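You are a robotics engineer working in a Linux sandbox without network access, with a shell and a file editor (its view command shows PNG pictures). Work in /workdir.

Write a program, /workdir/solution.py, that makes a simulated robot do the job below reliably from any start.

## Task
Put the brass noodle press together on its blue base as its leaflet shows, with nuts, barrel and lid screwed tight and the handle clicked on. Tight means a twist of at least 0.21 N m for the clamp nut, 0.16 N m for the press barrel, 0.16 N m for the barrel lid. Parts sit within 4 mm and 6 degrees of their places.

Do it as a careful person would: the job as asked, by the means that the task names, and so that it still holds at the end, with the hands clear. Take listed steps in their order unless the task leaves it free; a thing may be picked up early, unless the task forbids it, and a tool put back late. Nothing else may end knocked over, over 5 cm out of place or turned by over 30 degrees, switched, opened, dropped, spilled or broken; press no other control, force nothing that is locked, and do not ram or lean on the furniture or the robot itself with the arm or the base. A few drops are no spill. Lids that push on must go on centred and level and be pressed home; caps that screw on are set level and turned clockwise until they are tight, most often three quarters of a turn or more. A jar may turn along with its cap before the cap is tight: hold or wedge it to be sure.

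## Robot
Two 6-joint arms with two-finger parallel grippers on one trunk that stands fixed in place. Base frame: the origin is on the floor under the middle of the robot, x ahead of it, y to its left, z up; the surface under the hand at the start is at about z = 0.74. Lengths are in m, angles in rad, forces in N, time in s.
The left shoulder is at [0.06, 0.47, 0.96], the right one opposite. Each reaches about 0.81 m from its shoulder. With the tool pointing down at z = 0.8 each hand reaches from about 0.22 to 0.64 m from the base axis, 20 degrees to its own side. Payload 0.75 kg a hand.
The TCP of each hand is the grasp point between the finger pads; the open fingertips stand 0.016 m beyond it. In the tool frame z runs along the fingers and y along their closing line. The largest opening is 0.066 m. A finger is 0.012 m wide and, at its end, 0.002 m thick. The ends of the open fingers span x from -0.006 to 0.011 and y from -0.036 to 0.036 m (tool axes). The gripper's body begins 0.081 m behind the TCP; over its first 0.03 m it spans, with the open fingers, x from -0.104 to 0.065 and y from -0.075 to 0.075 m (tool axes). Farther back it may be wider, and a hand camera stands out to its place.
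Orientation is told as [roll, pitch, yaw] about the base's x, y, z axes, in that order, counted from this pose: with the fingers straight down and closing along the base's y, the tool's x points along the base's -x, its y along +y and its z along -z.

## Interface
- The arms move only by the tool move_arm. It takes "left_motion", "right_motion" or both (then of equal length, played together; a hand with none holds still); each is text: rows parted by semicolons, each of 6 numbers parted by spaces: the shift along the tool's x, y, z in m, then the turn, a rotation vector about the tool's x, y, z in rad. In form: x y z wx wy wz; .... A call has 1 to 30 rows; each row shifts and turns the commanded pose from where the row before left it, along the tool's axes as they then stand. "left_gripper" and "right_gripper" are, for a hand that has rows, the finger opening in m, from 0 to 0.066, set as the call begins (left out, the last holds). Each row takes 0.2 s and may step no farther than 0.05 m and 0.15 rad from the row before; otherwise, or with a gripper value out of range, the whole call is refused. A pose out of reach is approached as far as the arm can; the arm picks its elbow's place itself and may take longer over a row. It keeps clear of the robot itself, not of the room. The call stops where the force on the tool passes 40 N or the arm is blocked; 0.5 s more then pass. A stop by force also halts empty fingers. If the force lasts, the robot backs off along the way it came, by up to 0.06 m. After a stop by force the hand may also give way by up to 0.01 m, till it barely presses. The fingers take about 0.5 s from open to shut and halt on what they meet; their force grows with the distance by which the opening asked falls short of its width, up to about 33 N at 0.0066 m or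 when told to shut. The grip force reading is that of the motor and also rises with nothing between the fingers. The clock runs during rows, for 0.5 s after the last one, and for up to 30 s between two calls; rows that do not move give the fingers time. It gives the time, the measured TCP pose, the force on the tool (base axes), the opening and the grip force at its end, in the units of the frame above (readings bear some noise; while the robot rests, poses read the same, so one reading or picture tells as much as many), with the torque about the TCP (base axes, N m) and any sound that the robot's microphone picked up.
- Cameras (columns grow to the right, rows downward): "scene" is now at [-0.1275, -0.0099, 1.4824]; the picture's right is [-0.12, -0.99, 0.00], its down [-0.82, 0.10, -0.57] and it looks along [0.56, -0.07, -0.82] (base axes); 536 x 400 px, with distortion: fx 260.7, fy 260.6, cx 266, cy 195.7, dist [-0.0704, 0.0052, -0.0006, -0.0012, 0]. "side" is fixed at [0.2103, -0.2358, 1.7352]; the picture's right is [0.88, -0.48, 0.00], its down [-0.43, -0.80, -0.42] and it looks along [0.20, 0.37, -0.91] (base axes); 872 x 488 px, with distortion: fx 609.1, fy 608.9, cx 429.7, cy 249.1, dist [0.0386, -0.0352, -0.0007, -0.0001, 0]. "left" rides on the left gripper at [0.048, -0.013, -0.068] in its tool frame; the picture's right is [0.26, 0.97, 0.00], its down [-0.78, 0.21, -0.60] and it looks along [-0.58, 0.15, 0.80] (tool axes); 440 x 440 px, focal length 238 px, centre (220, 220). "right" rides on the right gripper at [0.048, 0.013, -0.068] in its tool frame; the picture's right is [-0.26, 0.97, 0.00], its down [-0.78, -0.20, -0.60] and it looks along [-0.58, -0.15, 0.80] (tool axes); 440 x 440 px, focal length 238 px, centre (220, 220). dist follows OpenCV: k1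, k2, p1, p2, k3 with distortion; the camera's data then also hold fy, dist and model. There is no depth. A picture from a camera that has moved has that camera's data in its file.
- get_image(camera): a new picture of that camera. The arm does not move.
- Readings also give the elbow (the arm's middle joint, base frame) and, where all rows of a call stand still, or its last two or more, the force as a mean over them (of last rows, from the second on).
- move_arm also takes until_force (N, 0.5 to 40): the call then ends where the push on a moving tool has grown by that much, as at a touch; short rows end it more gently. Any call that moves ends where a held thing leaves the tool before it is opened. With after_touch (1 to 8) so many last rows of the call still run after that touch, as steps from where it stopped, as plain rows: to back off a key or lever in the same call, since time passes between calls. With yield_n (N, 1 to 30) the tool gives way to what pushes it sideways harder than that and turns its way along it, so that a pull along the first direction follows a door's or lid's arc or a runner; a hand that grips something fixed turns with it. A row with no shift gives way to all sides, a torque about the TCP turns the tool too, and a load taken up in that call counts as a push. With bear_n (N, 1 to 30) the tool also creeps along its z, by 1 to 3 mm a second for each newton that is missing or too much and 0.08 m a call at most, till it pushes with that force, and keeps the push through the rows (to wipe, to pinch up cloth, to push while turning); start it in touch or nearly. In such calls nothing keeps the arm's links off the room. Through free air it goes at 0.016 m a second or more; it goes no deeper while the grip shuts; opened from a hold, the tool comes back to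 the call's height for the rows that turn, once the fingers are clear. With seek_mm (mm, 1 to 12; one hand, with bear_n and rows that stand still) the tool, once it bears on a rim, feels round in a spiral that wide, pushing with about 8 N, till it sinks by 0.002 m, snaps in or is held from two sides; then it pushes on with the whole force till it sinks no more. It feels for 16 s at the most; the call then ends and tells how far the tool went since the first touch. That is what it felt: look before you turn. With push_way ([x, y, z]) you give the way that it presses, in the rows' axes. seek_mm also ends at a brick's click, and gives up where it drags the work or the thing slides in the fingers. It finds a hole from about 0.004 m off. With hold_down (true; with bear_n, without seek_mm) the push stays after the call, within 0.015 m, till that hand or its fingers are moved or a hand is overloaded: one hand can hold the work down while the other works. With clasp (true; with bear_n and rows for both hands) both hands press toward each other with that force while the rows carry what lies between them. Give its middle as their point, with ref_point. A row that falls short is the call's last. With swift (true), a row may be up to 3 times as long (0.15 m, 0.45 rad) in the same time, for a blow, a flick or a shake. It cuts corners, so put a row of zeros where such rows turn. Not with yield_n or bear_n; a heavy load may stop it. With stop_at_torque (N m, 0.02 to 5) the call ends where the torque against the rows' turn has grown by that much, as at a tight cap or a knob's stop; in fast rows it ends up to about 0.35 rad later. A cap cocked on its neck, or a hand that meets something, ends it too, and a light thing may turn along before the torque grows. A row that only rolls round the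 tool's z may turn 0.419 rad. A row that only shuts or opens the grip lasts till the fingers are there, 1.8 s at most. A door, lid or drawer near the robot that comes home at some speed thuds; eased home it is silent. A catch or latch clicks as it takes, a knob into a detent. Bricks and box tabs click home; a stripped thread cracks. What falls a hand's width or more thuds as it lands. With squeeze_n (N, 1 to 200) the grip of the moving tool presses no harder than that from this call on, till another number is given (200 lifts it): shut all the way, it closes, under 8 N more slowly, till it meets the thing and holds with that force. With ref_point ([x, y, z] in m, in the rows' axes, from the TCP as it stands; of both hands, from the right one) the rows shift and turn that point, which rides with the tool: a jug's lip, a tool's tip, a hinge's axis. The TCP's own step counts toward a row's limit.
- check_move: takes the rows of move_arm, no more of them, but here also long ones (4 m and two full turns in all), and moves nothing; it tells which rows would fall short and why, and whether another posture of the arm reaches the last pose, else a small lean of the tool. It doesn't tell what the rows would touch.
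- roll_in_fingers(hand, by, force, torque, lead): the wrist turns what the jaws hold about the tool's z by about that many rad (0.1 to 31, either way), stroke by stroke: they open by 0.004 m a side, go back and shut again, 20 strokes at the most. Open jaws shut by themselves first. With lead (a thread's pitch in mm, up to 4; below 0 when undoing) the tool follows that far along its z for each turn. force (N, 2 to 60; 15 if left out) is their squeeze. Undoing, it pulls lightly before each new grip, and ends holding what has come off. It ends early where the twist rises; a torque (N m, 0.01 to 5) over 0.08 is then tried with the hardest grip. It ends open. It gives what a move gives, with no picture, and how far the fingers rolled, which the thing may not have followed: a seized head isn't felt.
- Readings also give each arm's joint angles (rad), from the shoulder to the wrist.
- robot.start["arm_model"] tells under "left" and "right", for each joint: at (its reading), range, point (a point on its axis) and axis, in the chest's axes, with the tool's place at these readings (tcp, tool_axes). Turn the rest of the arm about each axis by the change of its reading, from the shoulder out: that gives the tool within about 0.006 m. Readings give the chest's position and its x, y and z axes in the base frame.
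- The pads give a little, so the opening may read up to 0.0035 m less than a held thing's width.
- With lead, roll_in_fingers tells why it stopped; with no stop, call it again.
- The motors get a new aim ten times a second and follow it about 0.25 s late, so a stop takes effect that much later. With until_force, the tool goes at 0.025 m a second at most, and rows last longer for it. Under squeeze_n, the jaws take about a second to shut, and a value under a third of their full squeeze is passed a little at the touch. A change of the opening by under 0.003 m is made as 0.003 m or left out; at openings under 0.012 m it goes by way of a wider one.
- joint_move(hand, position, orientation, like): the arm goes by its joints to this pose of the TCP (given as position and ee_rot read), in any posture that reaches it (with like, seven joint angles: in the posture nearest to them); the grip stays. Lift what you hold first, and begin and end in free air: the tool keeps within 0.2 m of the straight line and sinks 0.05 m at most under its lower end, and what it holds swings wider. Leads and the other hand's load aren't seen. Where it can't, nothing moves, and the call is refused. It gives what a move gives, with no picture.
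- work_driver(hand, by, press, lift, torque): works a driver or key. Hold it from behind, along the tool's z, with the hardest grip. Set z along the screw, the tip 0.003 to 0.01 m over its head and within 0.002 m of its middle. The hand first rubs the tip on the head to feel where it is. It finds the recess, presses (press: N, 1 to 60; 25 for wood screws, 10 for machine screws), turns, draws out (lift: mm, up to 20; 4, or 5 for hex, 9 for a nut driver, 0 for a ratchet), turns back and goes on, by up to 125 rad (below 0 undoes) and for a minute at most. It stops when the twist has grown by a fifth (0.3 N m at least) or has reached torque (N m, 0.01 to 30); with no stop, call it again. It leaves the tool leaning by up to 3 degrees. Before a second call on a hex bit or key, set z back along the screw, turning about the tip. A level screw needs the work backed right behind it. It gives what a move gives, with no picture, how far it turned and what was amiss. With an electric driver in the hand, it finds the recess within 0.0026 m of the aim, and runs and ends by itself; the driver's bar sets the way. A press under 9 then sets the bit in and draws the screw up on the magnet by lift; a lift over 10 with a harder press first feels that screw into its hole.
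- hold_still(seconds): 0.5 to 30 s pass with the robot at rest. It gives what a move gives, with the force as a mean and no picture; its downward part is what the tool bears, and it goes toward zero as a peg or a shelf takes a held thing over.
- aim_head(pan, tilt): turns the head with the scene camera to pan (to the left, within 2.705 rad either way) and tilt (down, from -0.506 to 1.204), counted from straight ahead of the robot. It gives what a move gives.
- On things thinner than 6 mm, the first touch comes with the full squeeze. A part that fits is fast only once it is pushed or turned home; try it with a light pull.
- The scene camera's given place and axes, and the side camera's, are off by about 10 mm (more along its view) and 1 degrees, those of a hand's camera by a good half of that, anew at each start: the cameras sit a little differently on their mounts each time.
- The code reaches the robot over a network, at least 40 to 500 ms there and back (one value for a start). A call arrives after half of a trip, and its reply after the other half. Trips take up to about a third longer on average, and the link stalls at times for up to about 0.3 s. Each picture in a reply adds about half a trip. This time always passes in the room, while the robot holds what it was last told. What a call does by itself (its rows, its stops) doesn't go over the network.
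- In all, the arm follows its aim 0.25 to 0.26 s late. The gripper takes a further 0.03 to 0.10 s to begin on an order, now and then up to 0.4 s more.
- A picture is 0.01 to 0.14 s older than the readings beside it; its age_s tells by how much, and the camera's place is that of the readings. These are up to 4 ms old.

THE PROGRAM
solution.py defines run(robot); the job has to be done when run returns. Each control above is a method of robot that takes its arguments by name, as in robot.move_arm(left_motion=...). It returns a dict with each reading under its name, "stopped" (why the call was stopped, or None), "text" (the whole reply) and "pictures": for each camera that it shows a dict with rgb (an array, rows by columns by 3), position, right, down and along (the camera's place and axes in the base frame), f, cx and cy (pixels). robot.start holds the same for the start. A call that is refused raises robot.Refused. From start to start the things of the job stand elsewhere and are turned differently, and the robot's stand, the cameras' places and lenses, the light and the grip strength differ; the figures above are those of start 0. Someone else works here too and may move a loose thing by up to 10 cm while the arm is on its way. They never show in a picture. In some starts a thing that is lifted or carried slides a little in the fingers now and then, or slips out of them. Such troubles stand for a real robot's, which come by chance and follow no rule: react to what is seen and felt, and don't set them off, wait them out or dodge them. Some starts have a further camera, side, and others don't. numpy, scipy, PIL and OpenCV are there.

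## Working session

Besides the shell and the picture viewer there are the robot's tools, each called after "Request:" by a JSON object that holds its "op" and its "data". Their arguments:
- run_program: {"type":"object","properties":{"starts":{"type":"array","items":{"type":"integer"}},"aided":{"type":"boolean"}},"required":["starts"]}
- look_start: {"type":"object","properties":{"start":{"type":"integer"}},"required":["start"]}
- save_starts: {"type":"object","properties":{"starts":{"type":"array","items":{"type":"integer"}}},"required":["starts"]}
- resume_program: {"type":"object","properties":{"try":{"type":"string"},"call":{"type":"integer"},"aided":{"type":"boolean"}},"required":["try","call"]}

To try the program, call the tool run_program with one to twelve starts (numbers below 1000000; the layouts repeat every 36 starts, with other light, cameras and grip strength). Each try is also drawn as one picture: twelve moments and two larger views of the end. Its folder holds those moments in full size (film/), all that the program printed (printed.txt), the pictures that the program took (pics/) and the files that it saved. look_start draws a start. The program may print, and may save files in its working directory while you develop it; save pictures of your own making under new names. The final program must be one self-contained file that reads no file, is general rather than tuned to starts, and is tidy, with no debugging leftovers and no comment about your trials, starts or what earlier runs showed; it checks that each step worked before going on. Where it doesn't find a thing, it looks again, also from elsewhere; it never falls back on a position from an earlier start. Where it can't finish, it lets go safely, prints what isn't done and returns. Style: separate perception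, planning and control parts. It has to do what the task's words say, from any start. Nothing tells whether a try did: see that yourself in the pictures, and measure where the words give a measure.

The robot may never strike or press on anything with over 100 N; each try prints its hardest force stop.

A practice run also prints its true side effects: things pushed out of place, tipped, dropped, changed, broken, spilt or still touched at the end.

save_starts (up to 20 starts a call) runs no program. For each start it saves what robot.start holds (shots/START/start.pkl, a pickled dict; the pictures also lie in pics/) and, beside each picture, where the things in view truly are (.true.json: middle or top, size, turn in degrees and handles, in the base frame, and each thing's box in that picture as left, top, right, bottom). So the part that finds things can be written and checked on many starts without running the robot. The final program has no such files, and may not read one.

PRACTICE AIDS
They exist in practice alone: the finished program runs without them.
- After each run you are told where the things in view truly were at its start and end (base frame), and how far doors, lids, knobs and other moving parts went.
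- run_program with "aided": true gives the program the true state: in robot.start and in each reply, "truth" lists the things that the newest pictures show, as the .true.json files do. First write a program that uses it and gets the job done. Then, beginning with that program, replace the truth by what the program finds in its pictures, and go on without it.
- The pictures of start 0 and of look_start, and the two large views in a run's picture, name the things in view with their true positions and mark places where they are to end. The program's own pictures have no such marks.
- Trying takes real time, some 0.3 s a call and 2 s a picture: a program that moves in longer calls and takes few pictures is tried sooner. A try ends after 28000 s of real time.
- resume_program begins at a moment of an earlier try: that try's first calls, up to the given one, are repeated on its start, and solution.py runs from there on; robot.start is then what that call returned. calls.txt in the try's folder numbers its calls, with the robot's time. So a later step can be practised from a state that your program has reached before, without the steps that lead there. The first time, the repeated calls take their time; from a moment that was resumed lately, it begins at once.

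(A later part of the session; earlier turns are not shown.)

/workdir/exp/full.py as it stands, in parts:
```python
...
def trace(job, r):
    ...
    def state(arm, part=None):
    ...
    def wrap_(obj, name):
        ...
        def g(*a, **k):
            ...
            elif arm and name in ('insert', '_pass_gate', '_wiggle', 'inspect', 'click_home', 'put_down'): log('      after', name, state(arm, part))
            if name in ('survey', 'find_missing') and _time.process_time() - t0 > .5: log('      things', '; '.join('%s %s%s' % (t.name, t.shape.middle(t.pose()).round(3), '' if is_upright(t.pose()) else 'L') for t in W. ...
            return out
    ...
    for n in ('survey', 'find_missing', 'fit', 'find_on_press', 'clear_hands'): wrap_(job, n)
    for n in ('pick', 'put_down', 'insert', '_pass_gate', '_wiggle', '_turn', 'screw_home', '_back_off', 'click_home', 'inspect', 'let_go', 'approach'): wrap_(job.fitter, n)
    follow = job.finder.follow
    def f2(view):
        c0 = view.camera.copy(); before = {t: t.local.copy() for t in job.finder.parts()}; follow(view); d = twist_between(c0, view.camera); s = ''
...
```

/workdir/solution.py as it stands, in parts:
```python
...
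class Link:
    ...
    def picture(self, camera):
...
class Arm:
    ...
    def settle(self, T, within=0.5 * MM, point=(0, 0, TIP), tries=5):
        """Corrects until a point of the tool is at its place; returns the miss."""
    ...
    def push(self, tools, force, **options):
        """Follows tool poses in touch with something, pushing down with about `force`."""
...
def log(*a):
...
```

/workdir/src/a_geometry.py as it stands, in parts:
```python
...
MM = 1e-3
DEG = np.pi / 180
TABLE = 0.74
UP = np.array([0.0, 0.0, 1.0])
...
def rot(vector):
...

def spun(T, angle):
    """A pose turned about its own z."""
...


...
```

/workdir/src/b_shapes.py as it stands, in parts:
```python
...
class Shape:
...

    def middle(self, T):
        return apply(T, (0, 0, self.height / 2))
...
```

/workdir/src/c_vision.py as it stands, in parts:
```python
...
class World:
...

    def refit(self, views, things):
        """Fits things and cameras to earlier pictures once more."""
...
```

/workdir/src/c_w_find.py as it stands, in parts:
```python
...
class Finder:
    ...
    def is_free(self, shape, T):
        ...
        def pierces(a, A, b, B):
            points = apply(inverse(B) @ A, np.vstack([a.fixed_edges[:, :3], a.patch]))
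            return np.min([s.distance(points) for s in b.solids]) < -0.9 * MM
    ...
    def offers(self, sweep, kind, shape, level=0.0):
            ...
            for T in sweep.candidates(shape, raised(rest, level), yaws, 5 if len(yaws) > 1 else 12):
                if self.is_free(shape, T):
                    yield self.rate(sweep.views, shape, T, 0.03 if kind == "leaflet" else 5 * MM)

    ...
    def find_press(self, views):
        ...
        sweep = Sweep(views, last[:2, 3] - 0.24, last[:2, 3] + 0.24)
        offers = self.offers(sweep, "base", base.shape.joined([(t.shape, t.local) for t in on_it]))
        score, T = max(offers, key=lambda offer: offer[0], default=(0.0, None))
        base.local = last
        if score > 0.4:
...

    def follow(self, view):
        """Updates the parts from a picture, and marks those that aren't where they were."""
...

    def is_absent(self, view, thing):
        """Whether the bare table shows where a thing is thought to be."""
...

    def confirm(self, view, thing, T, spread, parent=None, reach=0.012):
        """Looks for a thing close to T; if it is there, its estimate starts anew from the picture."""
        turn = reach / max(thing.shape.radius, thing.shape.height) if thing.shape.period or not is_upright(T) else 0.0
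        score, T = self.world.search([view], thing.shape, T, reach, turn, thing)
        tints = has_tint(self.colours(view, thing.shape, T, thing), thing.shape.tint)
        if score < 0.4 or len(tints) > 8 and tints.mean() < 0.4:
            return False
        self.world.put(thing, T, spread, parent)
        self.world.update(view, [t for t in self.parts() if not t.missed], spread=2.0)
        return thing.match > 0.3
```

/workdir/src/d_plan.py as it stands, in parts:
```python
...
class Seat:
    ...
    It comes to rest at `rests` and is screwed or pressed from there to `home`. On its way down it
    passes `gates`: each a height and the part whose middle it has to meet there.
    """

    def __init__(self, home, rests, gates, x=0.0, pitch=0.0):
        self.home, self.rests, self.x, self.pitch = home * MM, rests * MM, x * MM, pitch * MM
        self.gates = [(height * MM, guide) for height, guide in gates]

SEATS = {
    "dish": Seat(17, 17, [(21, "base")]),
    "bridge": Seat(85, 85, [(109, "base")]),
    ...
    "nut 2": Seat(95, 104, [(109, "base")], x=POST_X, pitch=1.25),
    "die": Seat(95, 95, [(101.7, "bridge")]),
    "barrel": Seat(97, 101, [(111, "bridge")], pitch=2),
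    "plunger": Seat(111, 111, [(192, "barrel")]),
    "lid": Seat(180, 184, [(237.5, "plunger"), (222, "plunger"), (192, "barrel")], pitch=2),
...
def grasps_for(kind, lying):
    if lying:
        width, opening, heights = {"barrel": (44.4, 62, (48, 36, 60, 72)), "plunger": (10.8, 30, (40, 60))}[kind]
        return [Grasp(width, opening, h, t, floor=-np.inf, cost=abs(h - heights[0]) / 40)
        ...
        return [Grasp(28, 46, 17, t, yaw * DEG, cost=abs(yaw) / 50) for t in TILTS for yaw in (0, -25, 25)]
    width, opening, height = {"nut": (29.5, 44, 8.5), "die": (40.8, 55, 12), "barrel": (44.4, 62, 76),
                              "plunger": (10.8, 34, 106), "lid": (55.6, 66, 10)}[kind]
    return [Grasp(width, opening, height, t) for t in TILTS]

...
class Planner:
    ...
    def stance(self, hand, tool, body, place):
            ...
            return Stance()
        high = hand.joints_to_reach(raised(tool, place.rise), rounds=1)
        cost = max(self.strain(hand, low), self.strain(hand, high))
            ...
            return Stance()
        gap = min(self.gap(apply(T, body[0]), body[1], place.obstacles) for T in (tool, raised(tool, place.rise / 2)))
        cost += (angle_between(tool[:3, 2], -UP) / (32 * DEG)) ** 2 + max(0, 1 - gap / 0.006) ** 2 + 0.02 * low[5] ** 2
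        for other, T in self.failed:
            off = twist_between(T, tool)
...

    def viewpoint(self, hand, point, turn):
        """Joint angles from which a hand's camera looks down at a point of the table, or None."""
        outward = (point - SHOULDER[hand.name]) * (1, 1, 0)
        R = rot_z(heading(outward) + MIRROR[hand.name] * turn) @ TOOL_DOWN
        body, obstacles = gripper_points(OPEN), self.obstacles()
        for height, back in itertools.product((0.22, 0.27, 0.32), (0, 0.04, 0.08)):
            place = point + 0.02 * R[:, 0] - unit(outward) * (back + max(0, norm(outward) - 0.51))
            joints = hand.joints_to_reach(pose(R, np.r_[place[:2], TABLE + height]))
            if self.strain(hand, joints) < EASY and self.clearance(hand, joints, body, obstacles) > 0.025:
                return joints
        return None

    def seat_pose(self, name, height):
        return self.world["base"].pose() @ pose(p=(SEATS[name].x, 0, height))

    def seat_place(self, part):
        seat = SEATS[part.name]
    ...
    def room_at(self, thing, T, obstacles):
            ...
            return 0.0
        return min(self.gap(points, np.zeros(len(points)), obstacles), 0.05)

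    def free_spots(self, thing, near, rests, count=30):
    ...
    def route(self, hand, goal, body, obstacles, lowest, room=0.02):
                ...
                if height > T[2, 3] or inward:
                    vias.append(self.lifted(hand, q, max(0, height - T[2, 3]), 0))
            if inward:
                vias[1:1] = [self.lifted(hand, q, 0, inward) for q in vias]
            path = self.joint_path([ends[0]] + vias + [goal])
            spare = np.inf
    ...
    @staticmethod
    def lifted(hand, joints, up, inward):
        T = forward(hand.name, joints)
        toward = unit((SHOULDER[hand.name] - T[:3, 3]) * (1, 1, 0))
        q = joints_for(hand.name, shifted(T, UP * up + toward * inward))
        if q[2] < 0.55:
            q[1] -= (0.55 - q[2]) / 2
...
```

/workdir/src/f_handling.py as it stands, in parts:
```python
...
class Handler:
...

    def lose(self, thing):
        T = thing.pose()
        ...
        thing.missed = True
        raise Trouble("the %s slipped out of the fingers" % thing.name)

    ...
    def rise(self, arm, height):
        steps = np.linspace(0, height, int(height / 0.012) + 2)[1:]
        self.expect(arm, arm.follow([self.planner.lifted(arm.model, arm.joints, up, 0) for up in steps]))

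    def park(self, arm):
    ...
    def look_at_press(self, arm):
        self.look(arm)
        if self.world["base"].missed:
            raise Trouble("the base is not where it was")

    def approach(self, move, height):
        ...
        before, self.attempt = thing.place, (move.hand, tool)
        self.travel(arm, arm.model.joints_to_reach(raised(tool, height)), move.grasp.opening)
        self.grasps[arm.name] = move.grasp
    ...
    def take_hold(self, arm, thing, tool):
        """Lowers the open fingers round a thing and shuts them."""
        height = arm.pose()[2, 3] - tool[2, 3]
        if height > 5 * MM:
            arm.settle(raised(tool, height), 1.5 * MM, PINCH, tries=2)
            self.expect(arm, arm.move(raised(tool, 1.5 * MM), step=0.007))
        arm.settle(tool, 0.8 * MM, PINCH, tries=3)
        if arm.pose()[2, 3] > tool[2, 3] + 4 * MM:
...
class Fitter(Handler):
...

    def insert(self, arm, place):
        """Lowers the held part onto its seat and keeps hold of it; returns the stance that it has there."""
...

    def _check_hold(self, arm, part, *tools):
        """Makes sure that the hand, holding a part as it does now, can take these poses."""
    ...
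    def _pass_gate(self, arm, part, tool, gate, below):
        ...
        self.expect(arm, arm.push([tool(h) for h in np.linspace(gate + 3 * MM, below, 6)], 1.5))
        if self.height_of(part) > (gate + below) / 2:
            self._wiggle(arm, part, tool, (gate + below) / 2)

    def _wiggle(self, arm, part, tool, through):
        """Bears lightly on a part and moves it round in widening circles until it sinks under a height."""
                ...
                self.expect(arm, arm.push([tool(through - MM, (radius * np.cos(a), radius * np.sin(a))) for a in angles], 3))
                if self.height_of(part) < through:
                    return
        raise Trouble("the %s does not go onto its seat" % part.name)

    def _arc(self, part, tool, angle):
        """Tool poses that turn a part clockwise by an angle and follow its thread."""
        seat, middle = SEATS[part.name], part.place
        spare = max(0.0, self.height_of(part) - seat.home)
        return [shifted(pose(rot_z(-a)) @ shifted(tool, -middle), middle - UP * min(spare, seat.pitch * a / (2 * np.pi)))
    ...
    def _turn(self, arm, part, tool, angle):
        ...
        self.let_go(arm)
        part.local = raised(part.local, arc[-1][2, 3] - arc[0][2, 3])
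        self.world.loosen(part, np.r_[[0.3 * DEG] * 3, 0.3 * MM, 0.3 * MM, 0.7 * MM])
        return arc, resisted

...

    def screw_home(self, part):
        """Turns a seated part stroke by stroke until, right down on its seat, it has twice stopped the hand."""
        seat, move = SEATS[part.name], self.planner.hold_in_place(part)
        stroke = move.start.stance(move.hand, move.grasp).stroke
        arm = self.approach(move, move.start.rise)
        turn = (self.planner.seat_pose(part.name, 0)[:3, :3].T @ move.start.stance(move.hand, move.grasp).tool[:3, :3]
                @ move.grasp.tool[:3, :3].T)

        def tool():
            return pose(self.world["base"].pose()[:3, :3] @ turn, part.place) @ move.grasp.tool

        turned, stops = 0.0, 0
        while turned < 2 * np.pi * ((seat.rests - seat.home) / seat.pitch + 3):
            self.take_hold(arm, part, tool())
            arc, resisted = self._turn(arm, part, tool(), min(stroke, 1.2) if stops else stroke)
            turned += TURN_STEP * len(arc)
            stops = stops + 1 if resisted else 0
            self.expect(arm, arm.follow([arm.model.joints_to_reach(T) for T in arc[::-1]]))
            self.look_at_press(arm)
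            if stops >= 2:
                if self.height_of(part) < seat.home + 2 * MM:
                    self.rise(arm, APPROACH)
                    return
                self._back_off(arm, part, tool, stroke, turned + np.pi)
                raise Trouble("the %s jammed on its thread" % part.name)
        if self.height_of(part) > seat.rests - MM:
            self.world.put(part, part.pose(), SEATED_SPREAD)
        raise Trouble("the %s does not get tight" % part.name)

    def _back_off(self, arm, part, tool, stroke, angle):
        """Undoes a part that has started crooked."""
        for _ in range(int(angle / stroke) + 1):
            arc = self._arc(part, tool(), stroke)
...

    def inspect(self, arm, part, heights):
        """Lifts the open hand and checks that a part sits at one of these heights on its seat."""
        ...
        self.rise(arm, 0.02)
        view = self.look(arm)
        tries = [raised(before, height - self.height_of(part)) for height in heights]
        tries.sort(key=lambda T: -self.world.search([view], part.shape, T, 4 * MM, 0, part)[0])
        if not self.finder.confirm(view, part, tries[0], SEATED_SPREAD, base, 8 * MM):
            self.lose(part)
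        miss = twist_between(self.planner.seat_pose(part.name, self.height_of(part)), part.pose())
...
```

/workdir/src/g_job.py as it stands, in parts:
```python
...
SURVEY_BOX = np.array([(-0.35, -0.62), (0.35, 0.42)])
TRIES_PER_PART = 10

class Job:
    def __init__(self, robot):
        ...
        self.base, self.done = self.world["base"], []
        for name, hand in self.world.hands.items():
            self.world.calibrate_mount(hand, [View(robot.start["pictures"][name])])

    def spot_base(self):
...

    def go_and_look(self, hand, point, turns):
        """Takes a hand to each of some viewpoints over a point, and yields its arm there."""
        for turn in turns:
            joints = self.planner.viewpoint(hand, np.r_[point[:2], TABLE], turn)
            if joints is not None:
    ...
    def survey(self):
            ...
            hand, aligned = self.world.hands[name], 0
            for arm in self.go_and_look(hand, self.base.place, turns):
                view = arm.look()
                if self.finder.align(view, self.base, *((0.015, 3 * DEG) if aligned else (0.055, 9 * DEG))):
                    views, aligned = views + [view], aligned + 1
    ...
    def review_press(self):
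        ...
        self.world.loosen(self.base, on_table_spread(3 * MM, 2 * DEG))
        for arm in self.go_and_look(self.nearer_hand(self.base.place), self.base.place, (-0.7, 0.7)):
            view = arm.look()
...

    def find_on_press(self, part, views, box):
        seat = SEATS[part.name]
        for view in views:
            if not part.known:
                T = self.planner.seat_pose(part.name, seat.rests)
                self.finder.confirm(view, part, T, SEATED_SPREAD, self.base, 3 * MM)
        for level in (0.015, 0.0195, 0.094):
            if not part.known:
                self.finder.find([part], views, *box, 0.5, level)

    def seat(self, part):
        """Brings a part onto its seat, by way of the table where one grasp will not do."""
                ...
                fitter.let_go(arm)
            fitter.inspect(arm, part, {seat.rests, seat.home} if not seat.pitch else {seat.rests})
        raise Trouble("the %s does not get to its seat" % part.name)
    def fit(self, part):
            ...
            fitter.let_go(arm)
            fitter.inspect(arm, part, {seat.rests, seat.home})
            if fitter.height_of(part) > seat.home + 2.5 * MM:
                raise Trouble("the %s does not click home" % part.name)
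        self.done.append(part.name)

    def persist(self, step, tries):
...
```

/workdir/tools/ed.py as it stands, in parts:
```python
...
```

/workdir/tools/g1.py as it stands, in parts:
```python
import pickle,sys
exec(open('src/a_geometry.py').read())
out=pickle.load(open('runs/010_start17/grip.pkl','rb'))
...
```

View /workdir/v/m.png

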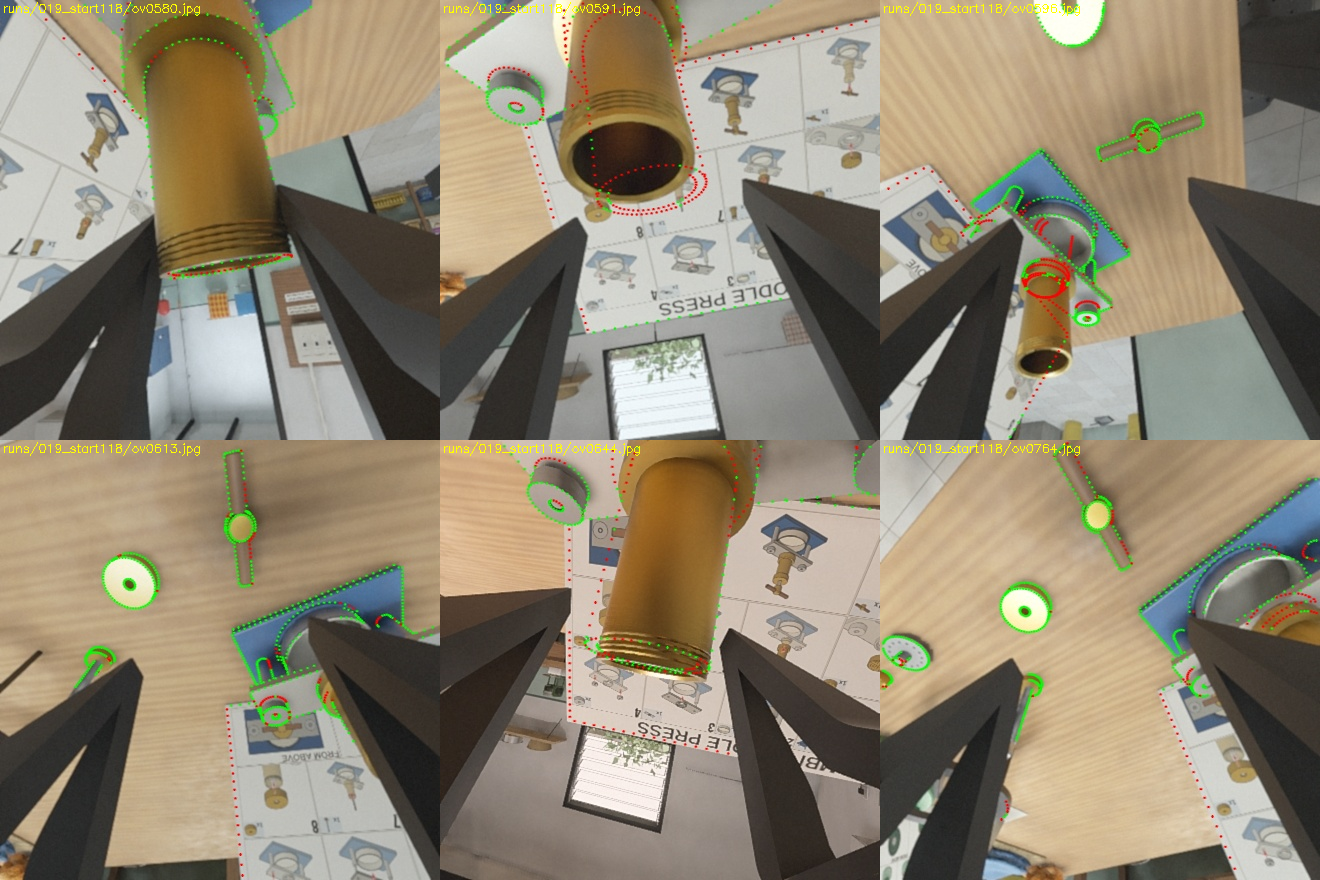

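```bash
cd /workdir && rm -rf src_old3 && cp -r src src_old3 && cat > v/e.py <<'E'
import sys; sys.path.insert(0,'tools')
from ed import *
f='a_geometry.py'
sub(f,'''def spun(T, angle):''','''def withdrawal(tool):
    """The way up from a tool pose that is square to the fingers' closing line."""
    return unit(UP - tool[2, 1] * tool[:3, 1])


def withdrawn(tool, by):
    return shifted(tool, withdrawal(tool) * by)


def spun(T, angle):''')

f='d_plan.py'
sub(f,'''    passes `gates`: each a height and the part whose middle it has to meet there.
    """

    def __init__(self, home, rests, gates, x=0.0, pitch=0.0):
        self.home, self.rests, self.x, self.pitch = home * MM, rests * MM, x * MM, pitch * MM
''','''    passes `gates`: each a height and the part whose middle it has to meet there. It sinks the
    last `drop` by itself.
    """

    def __init__(self, home, rests, gates, x=0.0, pitch=0.0, drop=0.0):
        self.home, self.rests, self.x, self.pitch, self.drop = np.array([home, rests, x, pitch, drop]) * MM
''')
sub(f,'Seat(17, 17, [(21, "base")])','Seat(17, 17, [(21, "base")], drop=2.5)')
sub(f,'Seat(95, 95, [(101.7, "bridge")])','Seat(95, 95, [(101.7, "bridge")], drop=2)')
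sub(f,'Seat(111, 111, [(192, "barrel")])','Seat(111, 111, [(192, "barrel")], drop=5)')
sub(f,'''    width, opening, height = {"nut": (29.5, 44, 8.5), "die": (40.8, 55, 12), "barrel": (44.4, 62, 76),
                              "plunger": (10.8, 34, 106), "lid": (55.6, 66, 10)}[kind]
''','''    if kind == "plunger":
        piston_unseen = np.interp(TILTS / DEG, (-30, -15, 30, 45), (1, 0, 0, 3))
        return [Grasp(10.8, 34, 100, t, cost=cost) for t, cost in zip(TILTS, piston_unseen)]
    width, opening, height = {"nut": (29.5, 44, 8.5), "die": (40.8, 55, 12), "barrel": (44.4, 64, 76),
                              "lid": (55.6, 66, 10)}[kind]
''')
sub(f,'"barrel": (44.4, 62, (48, 36, 60, 72))','"barrel": (44.4, 66, (48, 36, 60, 72))')
sub(f,"high = hand.joints_to_reach(raised(tool, place.rise), rounds=1)","high = hand.joints_to_reach(withdrawn(tool, place.rise), rounds=1)")
sub(f,"""        gap = min(self.gap(apply(T, body[0]), body[1], place.obstacles) for T in (tool, raised(tool, place.rise / 2)))
        cost += (angle_between(tool[:3, 2], -UP) / (32 * DEG)) ** 2 + max(0, 1 - gap / 0.006) ** 2 + 0.02 * low[5] ** 2
""","""        gap = min(self.gap(apply(withdrawn(tool, by), body[0]), body[1], place.obstacles + place.itself)
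                  for by in (0, place.rise / 2))
        cost += (angle_between(tool[:3, 2], -UP) / (32 * DEG)) ** 2 + 1.5 * max(0, 1 - gap / 0.006) ** 2 + 0.02 * low[5] ** 2
""")
between(f,"    def viewpoint","    def seat_pose",'''    def viewpoint(self, hand, point, turn):
        """Joint angles from which a hand's camera sees a point well clear of the fingers, or None."""
        bearing = heading(point - SHOULDER[hand.name])
        body, obstacles = gripper_points(OPEN), self.obstacles()
        for lean, back in sorted(itertools.product(range(6), range(4)), key=sum):
            R = rot_z(bearing) @ rot_y(-10 * DEG * lean) @ rot_z(MIRROR[hand.name] * turn) @ TOOL_DOWN
            joints = hand.joints_to_reach(pose(R, point - R @ (-0.02, 0, 0.22 + 0.04 * back)))
            if self.strain(hand, joints) < EASY and self.clearance(hand, joints, body, obstacles) > 0.025:
                return joints
        return None

''')
sub(f,'''    def seat_place(self, part):''','''    def centred_pose(self, name, height, guide=None):
        """A part's pose at a height over its seat, centred on a guide: that of its last gate if none is given."""
        T, guide = self.seat_pose(name, height), self.world[guide or SEATS[name].gates[-1][1]]
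        if guide.name != "base":
            T[:2, 3] = apply(guide.pose(), (0, 0, guide.shape.height))[:2]
        return T

    def seated_poses(self, name):
        """The poses in which a part may be found on its seat: first the upright ones, then those that lean."""
        seat = SEATS[name]
        heights = np.linspace(seat.rests, seat.home, 1 + int((seat.rests - seat.home) / (1.7 * MM)))
        leans = [pose(rot(rot_z(way)[0] * angle), UP * angle * 0.01)
                 for angle in (5 * DEG, 10 * DEG) for way in np.arange(8) * np.pi / 4]
        return ([self.centred_pose(name, height) for height in heights],
                [self.centred_pose(name, seat.rests) @ lean for lean in leans])

    def seat_place(self, part):''')
sub(f,'''        return min(self.gap(points, np.zeros(len(points)), obstacles), 0.05)
''','''        points = np.vstack([points, apply(T, thing.shape.filling)])
        return min(self.gap(points, np.zeros(len(points)), obstacles), 0.05)
''')
sub(f,'''                    vias.append(self.lifted(hand, q, max(0, height - T[2, 3]), 0))
            if inward:
                vias[1:1] = [self.lifted(hand, q, 0, inward) for q in vias]
''','''                    vias.append(self.displaced(hand, q, UP * max(0, height - T[2, 3])))
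            if inward:
                vias[1:1] = [self.displaced(hand, q, rot_z(MIRROR[hand.name] * q[0]) @ (-inward, 0, 0)) for q in vias]
''')
sub(f,'''    def lifted(hand, joints, up, inward):
        T = forward(hand.name, joints)
        toward = unit((SHOULDER[hand.name] - T[:3, 3]) * (1, 1, 0))
        q = joints_for(hand.name, shifted(T, UP * up + toward * inward))
''','''    def displaced(hand, joints, by):
        """Joint angles that shift the tool, as nearly as the arm can."""
        q = joints_for(hand.name, shifted(forward(hand.name, joints), by))
''')

f='b_shapes.py'
sub(f,'''    def middle(self, T):''','''    @functools.cached_property
    def filling(self):
        """Points within the solids."""
        steps = np.arange(-0.1, 0.14, 0.012)
        grid = np.stack(np.meshgrid(steps, steps, steps), -1).reshape(-1, 3) + (0.004, 0.004, 0.0055)
        return grid[self.distance(grid) < -0.5 * MM]

    def middle(self, T):''')

f='c_w_find.py'
sub(f,"np.vstack([a.fixed_edges[:, :3], a.patch]))","np.vstack([a.fixed_edges[:, :3], a.patch, a.filling]))")
sub(f,'''                if self.is_free(shape, T):
                    yield''','''                if kind == "base" or self.is_free(shape, T):
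                    yield''')
sub(f,'''        offers = self.offers(sweep, "base", base.shape.joined([(t.shape, t.local) for t in on_it]))
        score, T = max(offers, key=lambda offer: offer[0], default=(0.0, None))
''','''        press = base.shape.joined([(t.shape, t.local) for t in on_it])
        score, T = max([self.rate(views, press, last, 0.012), *self.offers(sweep, "base", press)], key=lambda offer: offer[0])
''')
between(f,"    def follow(self","    def is_absent",'''    def _catch_camera(self, view, things):
        """Shifts a hand's estimate if its picture shows all that stands still displaced alike."""
        edges = np.vstack([np.zeros((0, 7))] + [self.world.visible_edges(view, t.shape, t.pose(), t) for t in things])
        edges = edges[view.sees(view.project(edges[:, :3]))]
        if len(edges) < 30:
            return
        step = 2 * np.percentile(np.linalg.norm(edges[:, :3] - view.camera[:3, 3], axis=1), 25) / view.focal
        edges = edges[::1 + len(edges) // 200]

        def best(count):
            steps = np.arange(-count, count + 1) * step
            shifts = np.stack(np.meshgrid(steps, steps, steps[count % 3::3]), -1).reshape(-1, 3) @ view.camera[:3, :3].T
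            found, possible = view.support(edges, shifts)
            score = found / (0.5 * (possible + possible.max()) + 20)
            return score.max(), shifts[score.argmax()]

        near, _ = best(1)
        if near < 0.45:
            far, shift = best(min(int(0.009 / step) + 1, 16))
            if far > max(0.45, 1.3 * near):
                self.world.shift_hand(view, -shift)

    def follow(self, view):
        """Updates the parts from a picture, and marks those that aren't where they were."""
        world, parts, base = self.world, self.parts(), self.world["base"]
        world.loosen(base, on_table_spread(0.15 * MM, 0.05 * DEG))
        for thing in parts:
            if thing.parent is view.hand:
                world.loosen(thing, IN_HAND_SPREAD / 2)
                T = self._guess_in_hand(view, thing)
                if T is not None:
                    world.put(thing, T, IN_HAND_SPREAD * 1.5, view.hand)
        gone = [t for t in parts if t.missed or self.is_absent(view, t)]
        self._catch_camera(view, [t for t in parts if t not in gone and not t.held])
        matched = world.update(view, [t for t in parts if t not in gone])

        def unseen(things, length):
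            near = [t for t in things if norm(t.place - view.camera[:3, 3]) < 0.3]
            return sum(t.seen for t in near) > length and not any(t in matched for t in things)

        base.missed |= base in gone or unseen([base] + [t for t in parts if t.parent is base], 500)
        for thing in parts:
            if thing.parent is None and thing is not base and (thing in gone or unseen([thing], 150)):
                thing.missed = not self.confirm(view, thing, thing.pose(), on_table_spread(2 * MM, 2 * DEG))

''')
between(f,"    def confirm(self",None,'''    def confirm(self, view, thing, T, spread, parent=None, reach=0.012):
        """Looks for a thing close to T; if it is there, its estimate starts anew from the picture."""
        turn = reach / max(thing.shape.radius, thing.shape.height) if thing.shape.period or not is_upright(T) else 0.0
        score, T = self.world.search([view], thing.shape, T, reach, turn, thing)
        tints = has_tint(self.colours(view, thing.shape, T, thing), thing.shape.tint)
        if score < 0.4 or len(tints) > 8 and tints.mean() < 0.4:
            return False
        self.world.put(thing, T, spread, parent)
        self.world.update(view, [t for t in self.parts() if not t.missed], spread=2.0)
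        return thing.match > 0.3

    def find_seated(self, views, part, upright, leaning):
        """Looks for a part on the press, near the best of some poses; leaning ones must fit clearly better."""
        views = self.best_views(views, part.shape, upright[0])

        def best(poses):
            offers = [self.world.search(views, part.shape, T, 4 * MM, 0, part) for T in poses]
            return max(offers, key=lambda offer: offer[0])

        if not views:
            return False
        score, T = best(upright)
        if score < 0.55:
            score, T = max((1.2 * score, T), best(leaning), key=lambda offer: offer[0])
        return any(self.confirm(view, part, T, SEATED_SPREAD, self.world["base"], 4 * MM) for view in views)
''')

f='c_vision.py'
sub(f,'''    def refit(self, views, things):''','''    def shift_hand(self, view, by):
        """Takes it that the hand of a view lies elsewhere, by about so much."""
        shift = np.array(view.hand.unknowns()[view.hand.LOCAL][3:])
        view.hand.values[shift - view.hand.block.start] += by
        self.cov[shift, shift] += (norm(by) / 2) ** 2
        view.camera = view.hand.camera()

    def refit(self, views, things):''')

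f='f_handling.py'
sub(f,'''        steps = np.linspace(0, height, int(height / 0.012) + 2)[1:]
        self.expect(arm, arm.follow([self.planner.lifted(arm.model, arm.joints, up, 0) for up in steps]))
''','''        way = UP if self.held_by(arm) else withdrawal(arm.pose())
        steps = np.linspace(0, height, int(height / 0.012) + 2)[1:]
        self.expect(arm, arm.follow([self.planner.displaced(arm.model, arm.joints, way * step) for step in steps]))
''')
sub(f,'''        self.look(arm)
        if self.world["base"].missed:
            raise Trouble("the base is not where it was")
''','''        view = self.look(arm)
        if self.world["base"].missed:
            raise Trouble("the base is not where it was")
        return view
''')
sub(f,"arm.model.joints_to_reach(raised(tool, height)), move.grasp.opening)","arm.model.joints_to_reach(withdrawn(tool, height)), move.grasp.opening)")
sub(f,'''        height = arm.pose()[2, 3] - tool[2, 3]
        if height > 5 * MM:
            arm.settle(raised(tool, height), 1.5 * MM, PINCH, tries=2)
            self.expect(arm, arm.move(raised(tool, 1.5 * MM), step=0.007))
''','''        height = (arm.pose() - tool)[:3, 3] @ withdrawal(tool)
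        if height > 5 * MM:
            arm.settle(withdrawn(tool, height), 1.5 * MM, PINCH, tries=2)
            self.expect(arm, arm.move(withdrawn(tool, 1.5 * MM), step=0.007))
''')
between(f,"    def insert(self","    def _check_hold",'''    def pin(self, part, height):
        """Takes it that a part sits squarely on its seat at this height, and that the press may have slid."""
        base, lean = self.world["base"], 0.5 * MM / part.shape.radius
        spread = np.r_[lean / 2, lean / 2, 0.4 * DEG, 0.7 * MM, 0.7 * MM, 0.8 * MM]
        self.world.put(part, self.planner.centred_pose(part.name, height), spread, base)
        self.world.loosen(base, on_table_spread(1.2 * MM, 0.7 * DEG))

    def insert(self, arm, place):
        """Lowers the held part onto its seat and keeps hold of it; returns the stance that it has there."""
        part, seat, base = place.thing, place.seat, self.world["base"]
        T, stance = self.stance_with(arm, place)
        turn = pose(base.pose()[:3, :3].T @ T[:3, :3])

        def tool(guide, height, aside=(0, 0)):
            return shifted(self.planner.centred_pose(part.name, height, guide), np.r_[aside, 0]) @ turn @ inverse(part.local)

        height, guide = seat.gates[0]
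        self.travel(arm, arm.model.joints_to_reach(tool(guide, height + 0.015)))
        self.look_at_press(arm)
        self._check_hold(arm, part, tool(guide, seat.rests), tool(guide, height))
        for height, guide in seat.gates:
            self._pass_gate(arm, part, functools.partial(tool, guide), height, max(seat.rests, height - 0.007))
        way = np.arange(self.height_of(part), seat.rests, -0.004)
        self.expect(arm, arm.push([tool(guide, h) for h in np.r_[way, seat.rests]], 3))
        self._work_down(arm, part, functools.partial(tool, guide), seat.rests + 3 * MM)
        self.world.put(part, tool(guide, seat.rests) @ part.local, SEATED_SPREAD, base)
        self.world.loosen(base, on_table_spread(1.2 * MM, 0.7 * DEG))
        return stance

''')
sub(f,'''        if self.height_of(part) > (gate + below) / 2:
            self._wiggle(arm, part, tool, (gate + below) / 2)

''','''        self._work_down(arm, part, tool, (gate + below) / 2)

    def _work_down(self, arm, part, tool, through):
        """Sees to it that a part has sunk under a height, or so nearly that it will drop onto its seat."""
        seat = SEATS[part.name]
        if self.height_of(part) > through:
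            self.look_at_press(arm)
        if self.height_of(part) > through and not self._wiggle(arm, part, tool, through):
            if self.height_of(part) > seat.rests + 2 * MM + seat.drop:
                raise Trouble("the %s does not go onto its seat" % part.name)

''')
sub(f,'''                if self.height_of(part) < through:
                    return
        raise Trouble("the %s does not go onto its seat" % part.name)
''','''                if self.height_of(part) < through:
                    return True
        return False
''')
sub(f,'''        seat, middle = SEATS[part.name], part.place
        spare''','''        seat, middle = SEATS[part.name], self.planner.centred_pose(part.name, 0)[:3, 3]
        spare''')
sub(f,'''        part.local = raised(part.local, arc[-1][2, 3] - arc[0][2, 3])
        self.world.loosen(part, np.r_[[0.3 * DEG] * 3, 0.3 * MM, 0.3 * MM, 0.7 * MM])
''','''        self.pin(part, self.height_of(part) + arc[-1][2, 3] - arc[0][2, 3])
''')
between(f,"    def screw_home","    def _back_off",'''    def screw_home(self, part):
        """Turns a seated part stroke by stroke until, right down on its seat, it has twice stopped the hand."""
        seat, move = SEATS[part.name], self.planner.hold_in_place(part)
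        stance = move.start.stance(move.hand, move.grasp)
        arm = self.approach(move, move.start.rise)
        pinch = apply(move.grasp.tool, PINCH)
        in_seat = inverse(move.start.T) @ stance.tool

        def tool():
            return self.planner.centred_pose(part.name, self.height_of(part)) @ in_seat

        turned, stops = 0.0, 0
        while turned < 2 * np.pi * ((seat.rests - seat.home) / seat.pitch + 2.5):
            self.take_hold(arm, part, shifted(tool(), apply(part.pose(), pinch) - apply(tool(), PINCH)))
            arc, resisted = self._turn(arm, part, tool(), min(stance.stroke, 1.2) if stops else stance.stroke)
            turned += TURN_STEP * len(arc)
            stops = stops + 1 if resisted else 0
            self.expect(arm, arm.follow([arm.model.joints_to_reach(T) for T in arc[::-1]]))
            view = self.look_at_press(arm)
            if stops or part.match < 0.35:
                self.check_seat([view], part)
            if stops >= 2:
                if self.height_of(part) < (seat.rests + 2 * seat.home) / 3 + 0.7 * MM:
                    return self.rise(arm, APPROACH)
                self._back_off(arm, part, tool, stance.stroke, turned + np.pi)
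                raise Trouble("the %s jammed on its thread" % part.name)
        self.inspect(arm, part)
        if self.height_of(part) > seat.rests - MM:
            self.world.put(part, part.pose(), SEATED_SPREAD)
        raise Trouble("the %s does not get tight" % part.name)

''')
between(f,"    def inspect(self",None,'''    def inspect(self, arm, part):
        self.rise(arm, 0.02)
        self.check_seat([self.look_at_press(arm)], part)

    def check_seat(self, views, part):
        """Checks that a part sits on its seat; one on a thread may still be somewhat askew."""
        seat = SEATS[part.name]
        if not self.finder.find_seated(views, part, *self.planner.seated_poses(part.name)):
            self.lose(part, "is not on its seat")
        aside, lean, high = (7 * MM, 15 * DEG, 6 * MM) if seat.pitch else (2.8 * MM, 4 * DEG, 2.5 * MM)
        turned = abs(wrap(heading(part.local[:3, 0]), part.shape.period)) if part.shape.period else 0.0
        if (norm((self.planner.centred_pose(part.name, 0)[:3, 3] - part.place)[:2]) > aside or turned > 4 * DEG
                or angle_between(part.local[:3, 2], UP) > lean or self.height_of(part) > seat.rests + high):
            self.world.put(part, part.pose(), SEATED_SPREAD)
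            raise Trouble("the %s sits askew" % part.name)
''')
sub(f,'def lose(self, thing):','def lose(self, thing, how="slipped out of the fingers"):')
sub(f,'raise Trouble("the %s slipped out of the fingers" % thing.name)','raise Trouble("the %s %s" % (thing.name, how))')

f='g_job.py'
sub(f,'''        for name, hand in self.world.hands.items():
            self.world.calibrate_mount(hand, [View(robot.start["pictures"][name])])
''','')
sub(f,"joints = self.planner.viewpoint(hand, np.r_[point[:2], TABLE], turn)","joints = self.planner.viewpoint(hand, np.r_[point[:2], TABLE + height], turn)")
sub(f,"def go_and_look(self, hand, point, turns):","def go_and_look(self, hand, point, turns, height=0.0):")
sub(f,'''            for arm in self.go_and_look(hand, self.base.place, turns):
                view = arm.look()
                if self.finder.align(view, self.base, *(''','''            pictures = [self.link.picture(name) for _ in self.go_and_look(hand, self.base.place, turns[::-1])]
            if not pictures or self.world.calibrate_mount(hand, pictures) < 0.6:
                raise Trouble("the %s camera does not find its fingers" % name)
            for arm in self.go_and_look(hand, self.base.place, turns):
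                view = arm.look()
                if self.finder.align(view, self.base, *(''')
sub(f,"self.base.place, (-0.7, 0.7)):","self.base.place, (-0.7, 0.7), 0.05):")
between(f,"    def find_on_press","    def seat(self",'''    def find_on_press(self, part, views, box):
        if self.finder.find_seated(views, part, *self.planner.seated_poses(part.name)):
            return self.fitter.check_seat(views, part)
        part.local = None
        for level in (0.015, 0.0195, 0.094):
            self.finder.find([part], views, *box, 0.5, level)

''')
sub(f,"fitter.inspect(arm, part, {seat.rests, seat.home} if not seat.pitch else {seat.rests})","fitter.inspect(arm, part)")
sub(f,"fitter.inspect(arm, part, {seat.rests, seat.home})","fitter.inspect(arm, part)")
sub(f,'''        self.done.append(part.name)
''','''        fitter.pin(part, seat.home)
        self.done.append(part.name)
''')
sub(f,"TRIES_PER_PART = 10","TRIES_PER_PART = 12")
sub('exp/full.py',"'_back_off', ","'_back_off', 'check_seat', ")
sub('exp/full.py',"    follow = job.finder.follow\n","""    sh = W.shift_hand
    def sh2(view, by): log('          SHIFT HAND', (by / MM).round(1)); sh(view, by)
    W.shift_hand = sh2
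    follow = job.finder.follow
""")
sub('exp/full.py',"            if name in ('survey', 'find_missing')","            elif name == 'check_seat': log('      seat', state(job.fitter.arms['left'], part).split('M')[-1], '%.2f' % part.match)\n            if name in ('survey', 'find_missing')")
E
python v/e.py && tools/build.sh exp/full.py && python -c "
from solution import *
for k,s in SHAPES.items(): print(k,len(s.filling),end='; ')
"; cat tools/p2.py
```

```text
base 207; dish 69; bridge 79; nut 10; die 18; barrel 20; plunger 14; lid 40; handle 25; leaflet 1660; stand 2364; spreader 23; cap 10; knob 10; import glob,sys,time
exec(''.join(open(f).read() for f in sorted(glob.glob('/workdir/src/[a-d]*.py')))+open('/workdir/tools/dev.py').read())
for n in map(int,sys.argv[1:]):
    start,P=shot(n); t0=time.time()
    P={**_pickle.load(open('/workdir/v/leaf.pkl','rb')).get(n,{}),**P}
    if 'leaflet' not in P: P['leaflet']=pose(rot_z(-np.pi/2),(max([P['base'][0,3]+.2]+[P[k][0,3]+.15 for k in PARTS if abs(P[k][1,3]-P['base'][1,3]-.04)<.23]),P['base'][1,3]+.04,TABLE))
    W=World(start,list(P)); pl=Planner(W); out=[]
    for k,T in P.items(): W.put(W[k],T,on_table_spread(.001))
    ex=P['stand'][0,3]-.245 if 'stand' in P else min(P[k][0,3] for k in PARTS if k in P)-.05; ly=max(P[k][1,3] for k in PARTS if k in P)+.07
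    W.table=cv2.convexHull(np.float32([(ex,ly),(ex,-.6),(.9,-.6),(.9,ly)]))
    for name,seat in SEATS.items():
        if name not in P: out.append(name+' ?'); continue
        t=W[name]; s=name[:3]+' '
        try:
            for k in range(7):
                m=pl.next_move(t,2.5+2*k); st=m.start.stance(m.hand,m.grasp); g=m.goal.stance(m.hand,m.grasp)
                s+='%s%.0f'%(m.hand.name[0],m.cost)+('' if is_upright(m.goal.T) else 'L')
                W.put(m.goal.thing,m.goal.T,on_table_spread(.001))
                if m.goal.thing is not t: s+='(%s)'%m.goal.thing.name
                if m.goal.T[2,3]>TABLE+.01 and is_upright(m.goal.T): break
                s+='>'
            s+=' t%.0f'%(angle_between(g.tool[:3,2],-UP)/DEG)
            if seat.pitch: h=pl.hold_in_place(t); s+=' s%.0f/%.0f'%(g.stroke/DEG,h.start.stance(h.hand,h.grasp).stroke/DEG)
        except Trouble as e:
            s+='FAIL'; here=Place(pl,t,t.pose()); se=pl.seat_place(t)
            f=lambda p,ly:[(h.name[0],round(angle_between(p.stance(h,g).tool[:3,2],-UP)/DEG),round(p.stance(h,g).cost,1)) for h in W.hands.values() for g in grasps_for(t.kind,ly) if p.stance(h,g).cost<np.inf]
            print('   ',n,name,'at',t.place,'axis',t.pose()[:3,2],'leaf',P['leaflet'][:2,3],'here',f(here,not is_upright(here.T))[:8],'seat',f(se,False)[:8],'spots',len(pl.free_spots(t,t.place,[np.eye(4)])))
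        W.put(t,pl.seat_pose(name,seat.home),on_table_spread(.001)); out.append(s)
    print(n,'%.0fs'%(time.time()-t0),' | '.join(out),flush=True)
```

```bash
cd /workdir && ls && wc -l src/*.py && cat tools/build.sh && ls runs | tail -20
```

```text
data
exp
pics
runs
shots
solution.py
src
src_old1
src_old2
src_old3
start0
starts.txt
tools
v
   198 src/a_geometry.py
   235 src/b_shapes.py
   397 src/c_vision.py
   294 src/c_w_find.py
   405 src/d_plan.py
   155 src/e_control.py
   341 src/f_handling.py
   186 src/g_job.py
  2211 total
#!/bin/bash
# usage: build.sh [experiment file]  -> solution.py with dev harness ; build.sh final -> clean
cd /workdir
if [ "$1" = final ]; then cat src/*.py > solution.py; else cat src/*.py tools/dev.py $@ > solution.py; fi
python3 -c "import ast;ast.parse(open('solution.py').read())"
015_start60
015_start62
015_start71
016_start16
016_start20
016_start21
017_start16
017_start3
018_start16
018_start2
018_start20
018_start21
019_start108
019_start109
019_start116
019_start118
019_start122
019_start126
019_start143
019_start2
```

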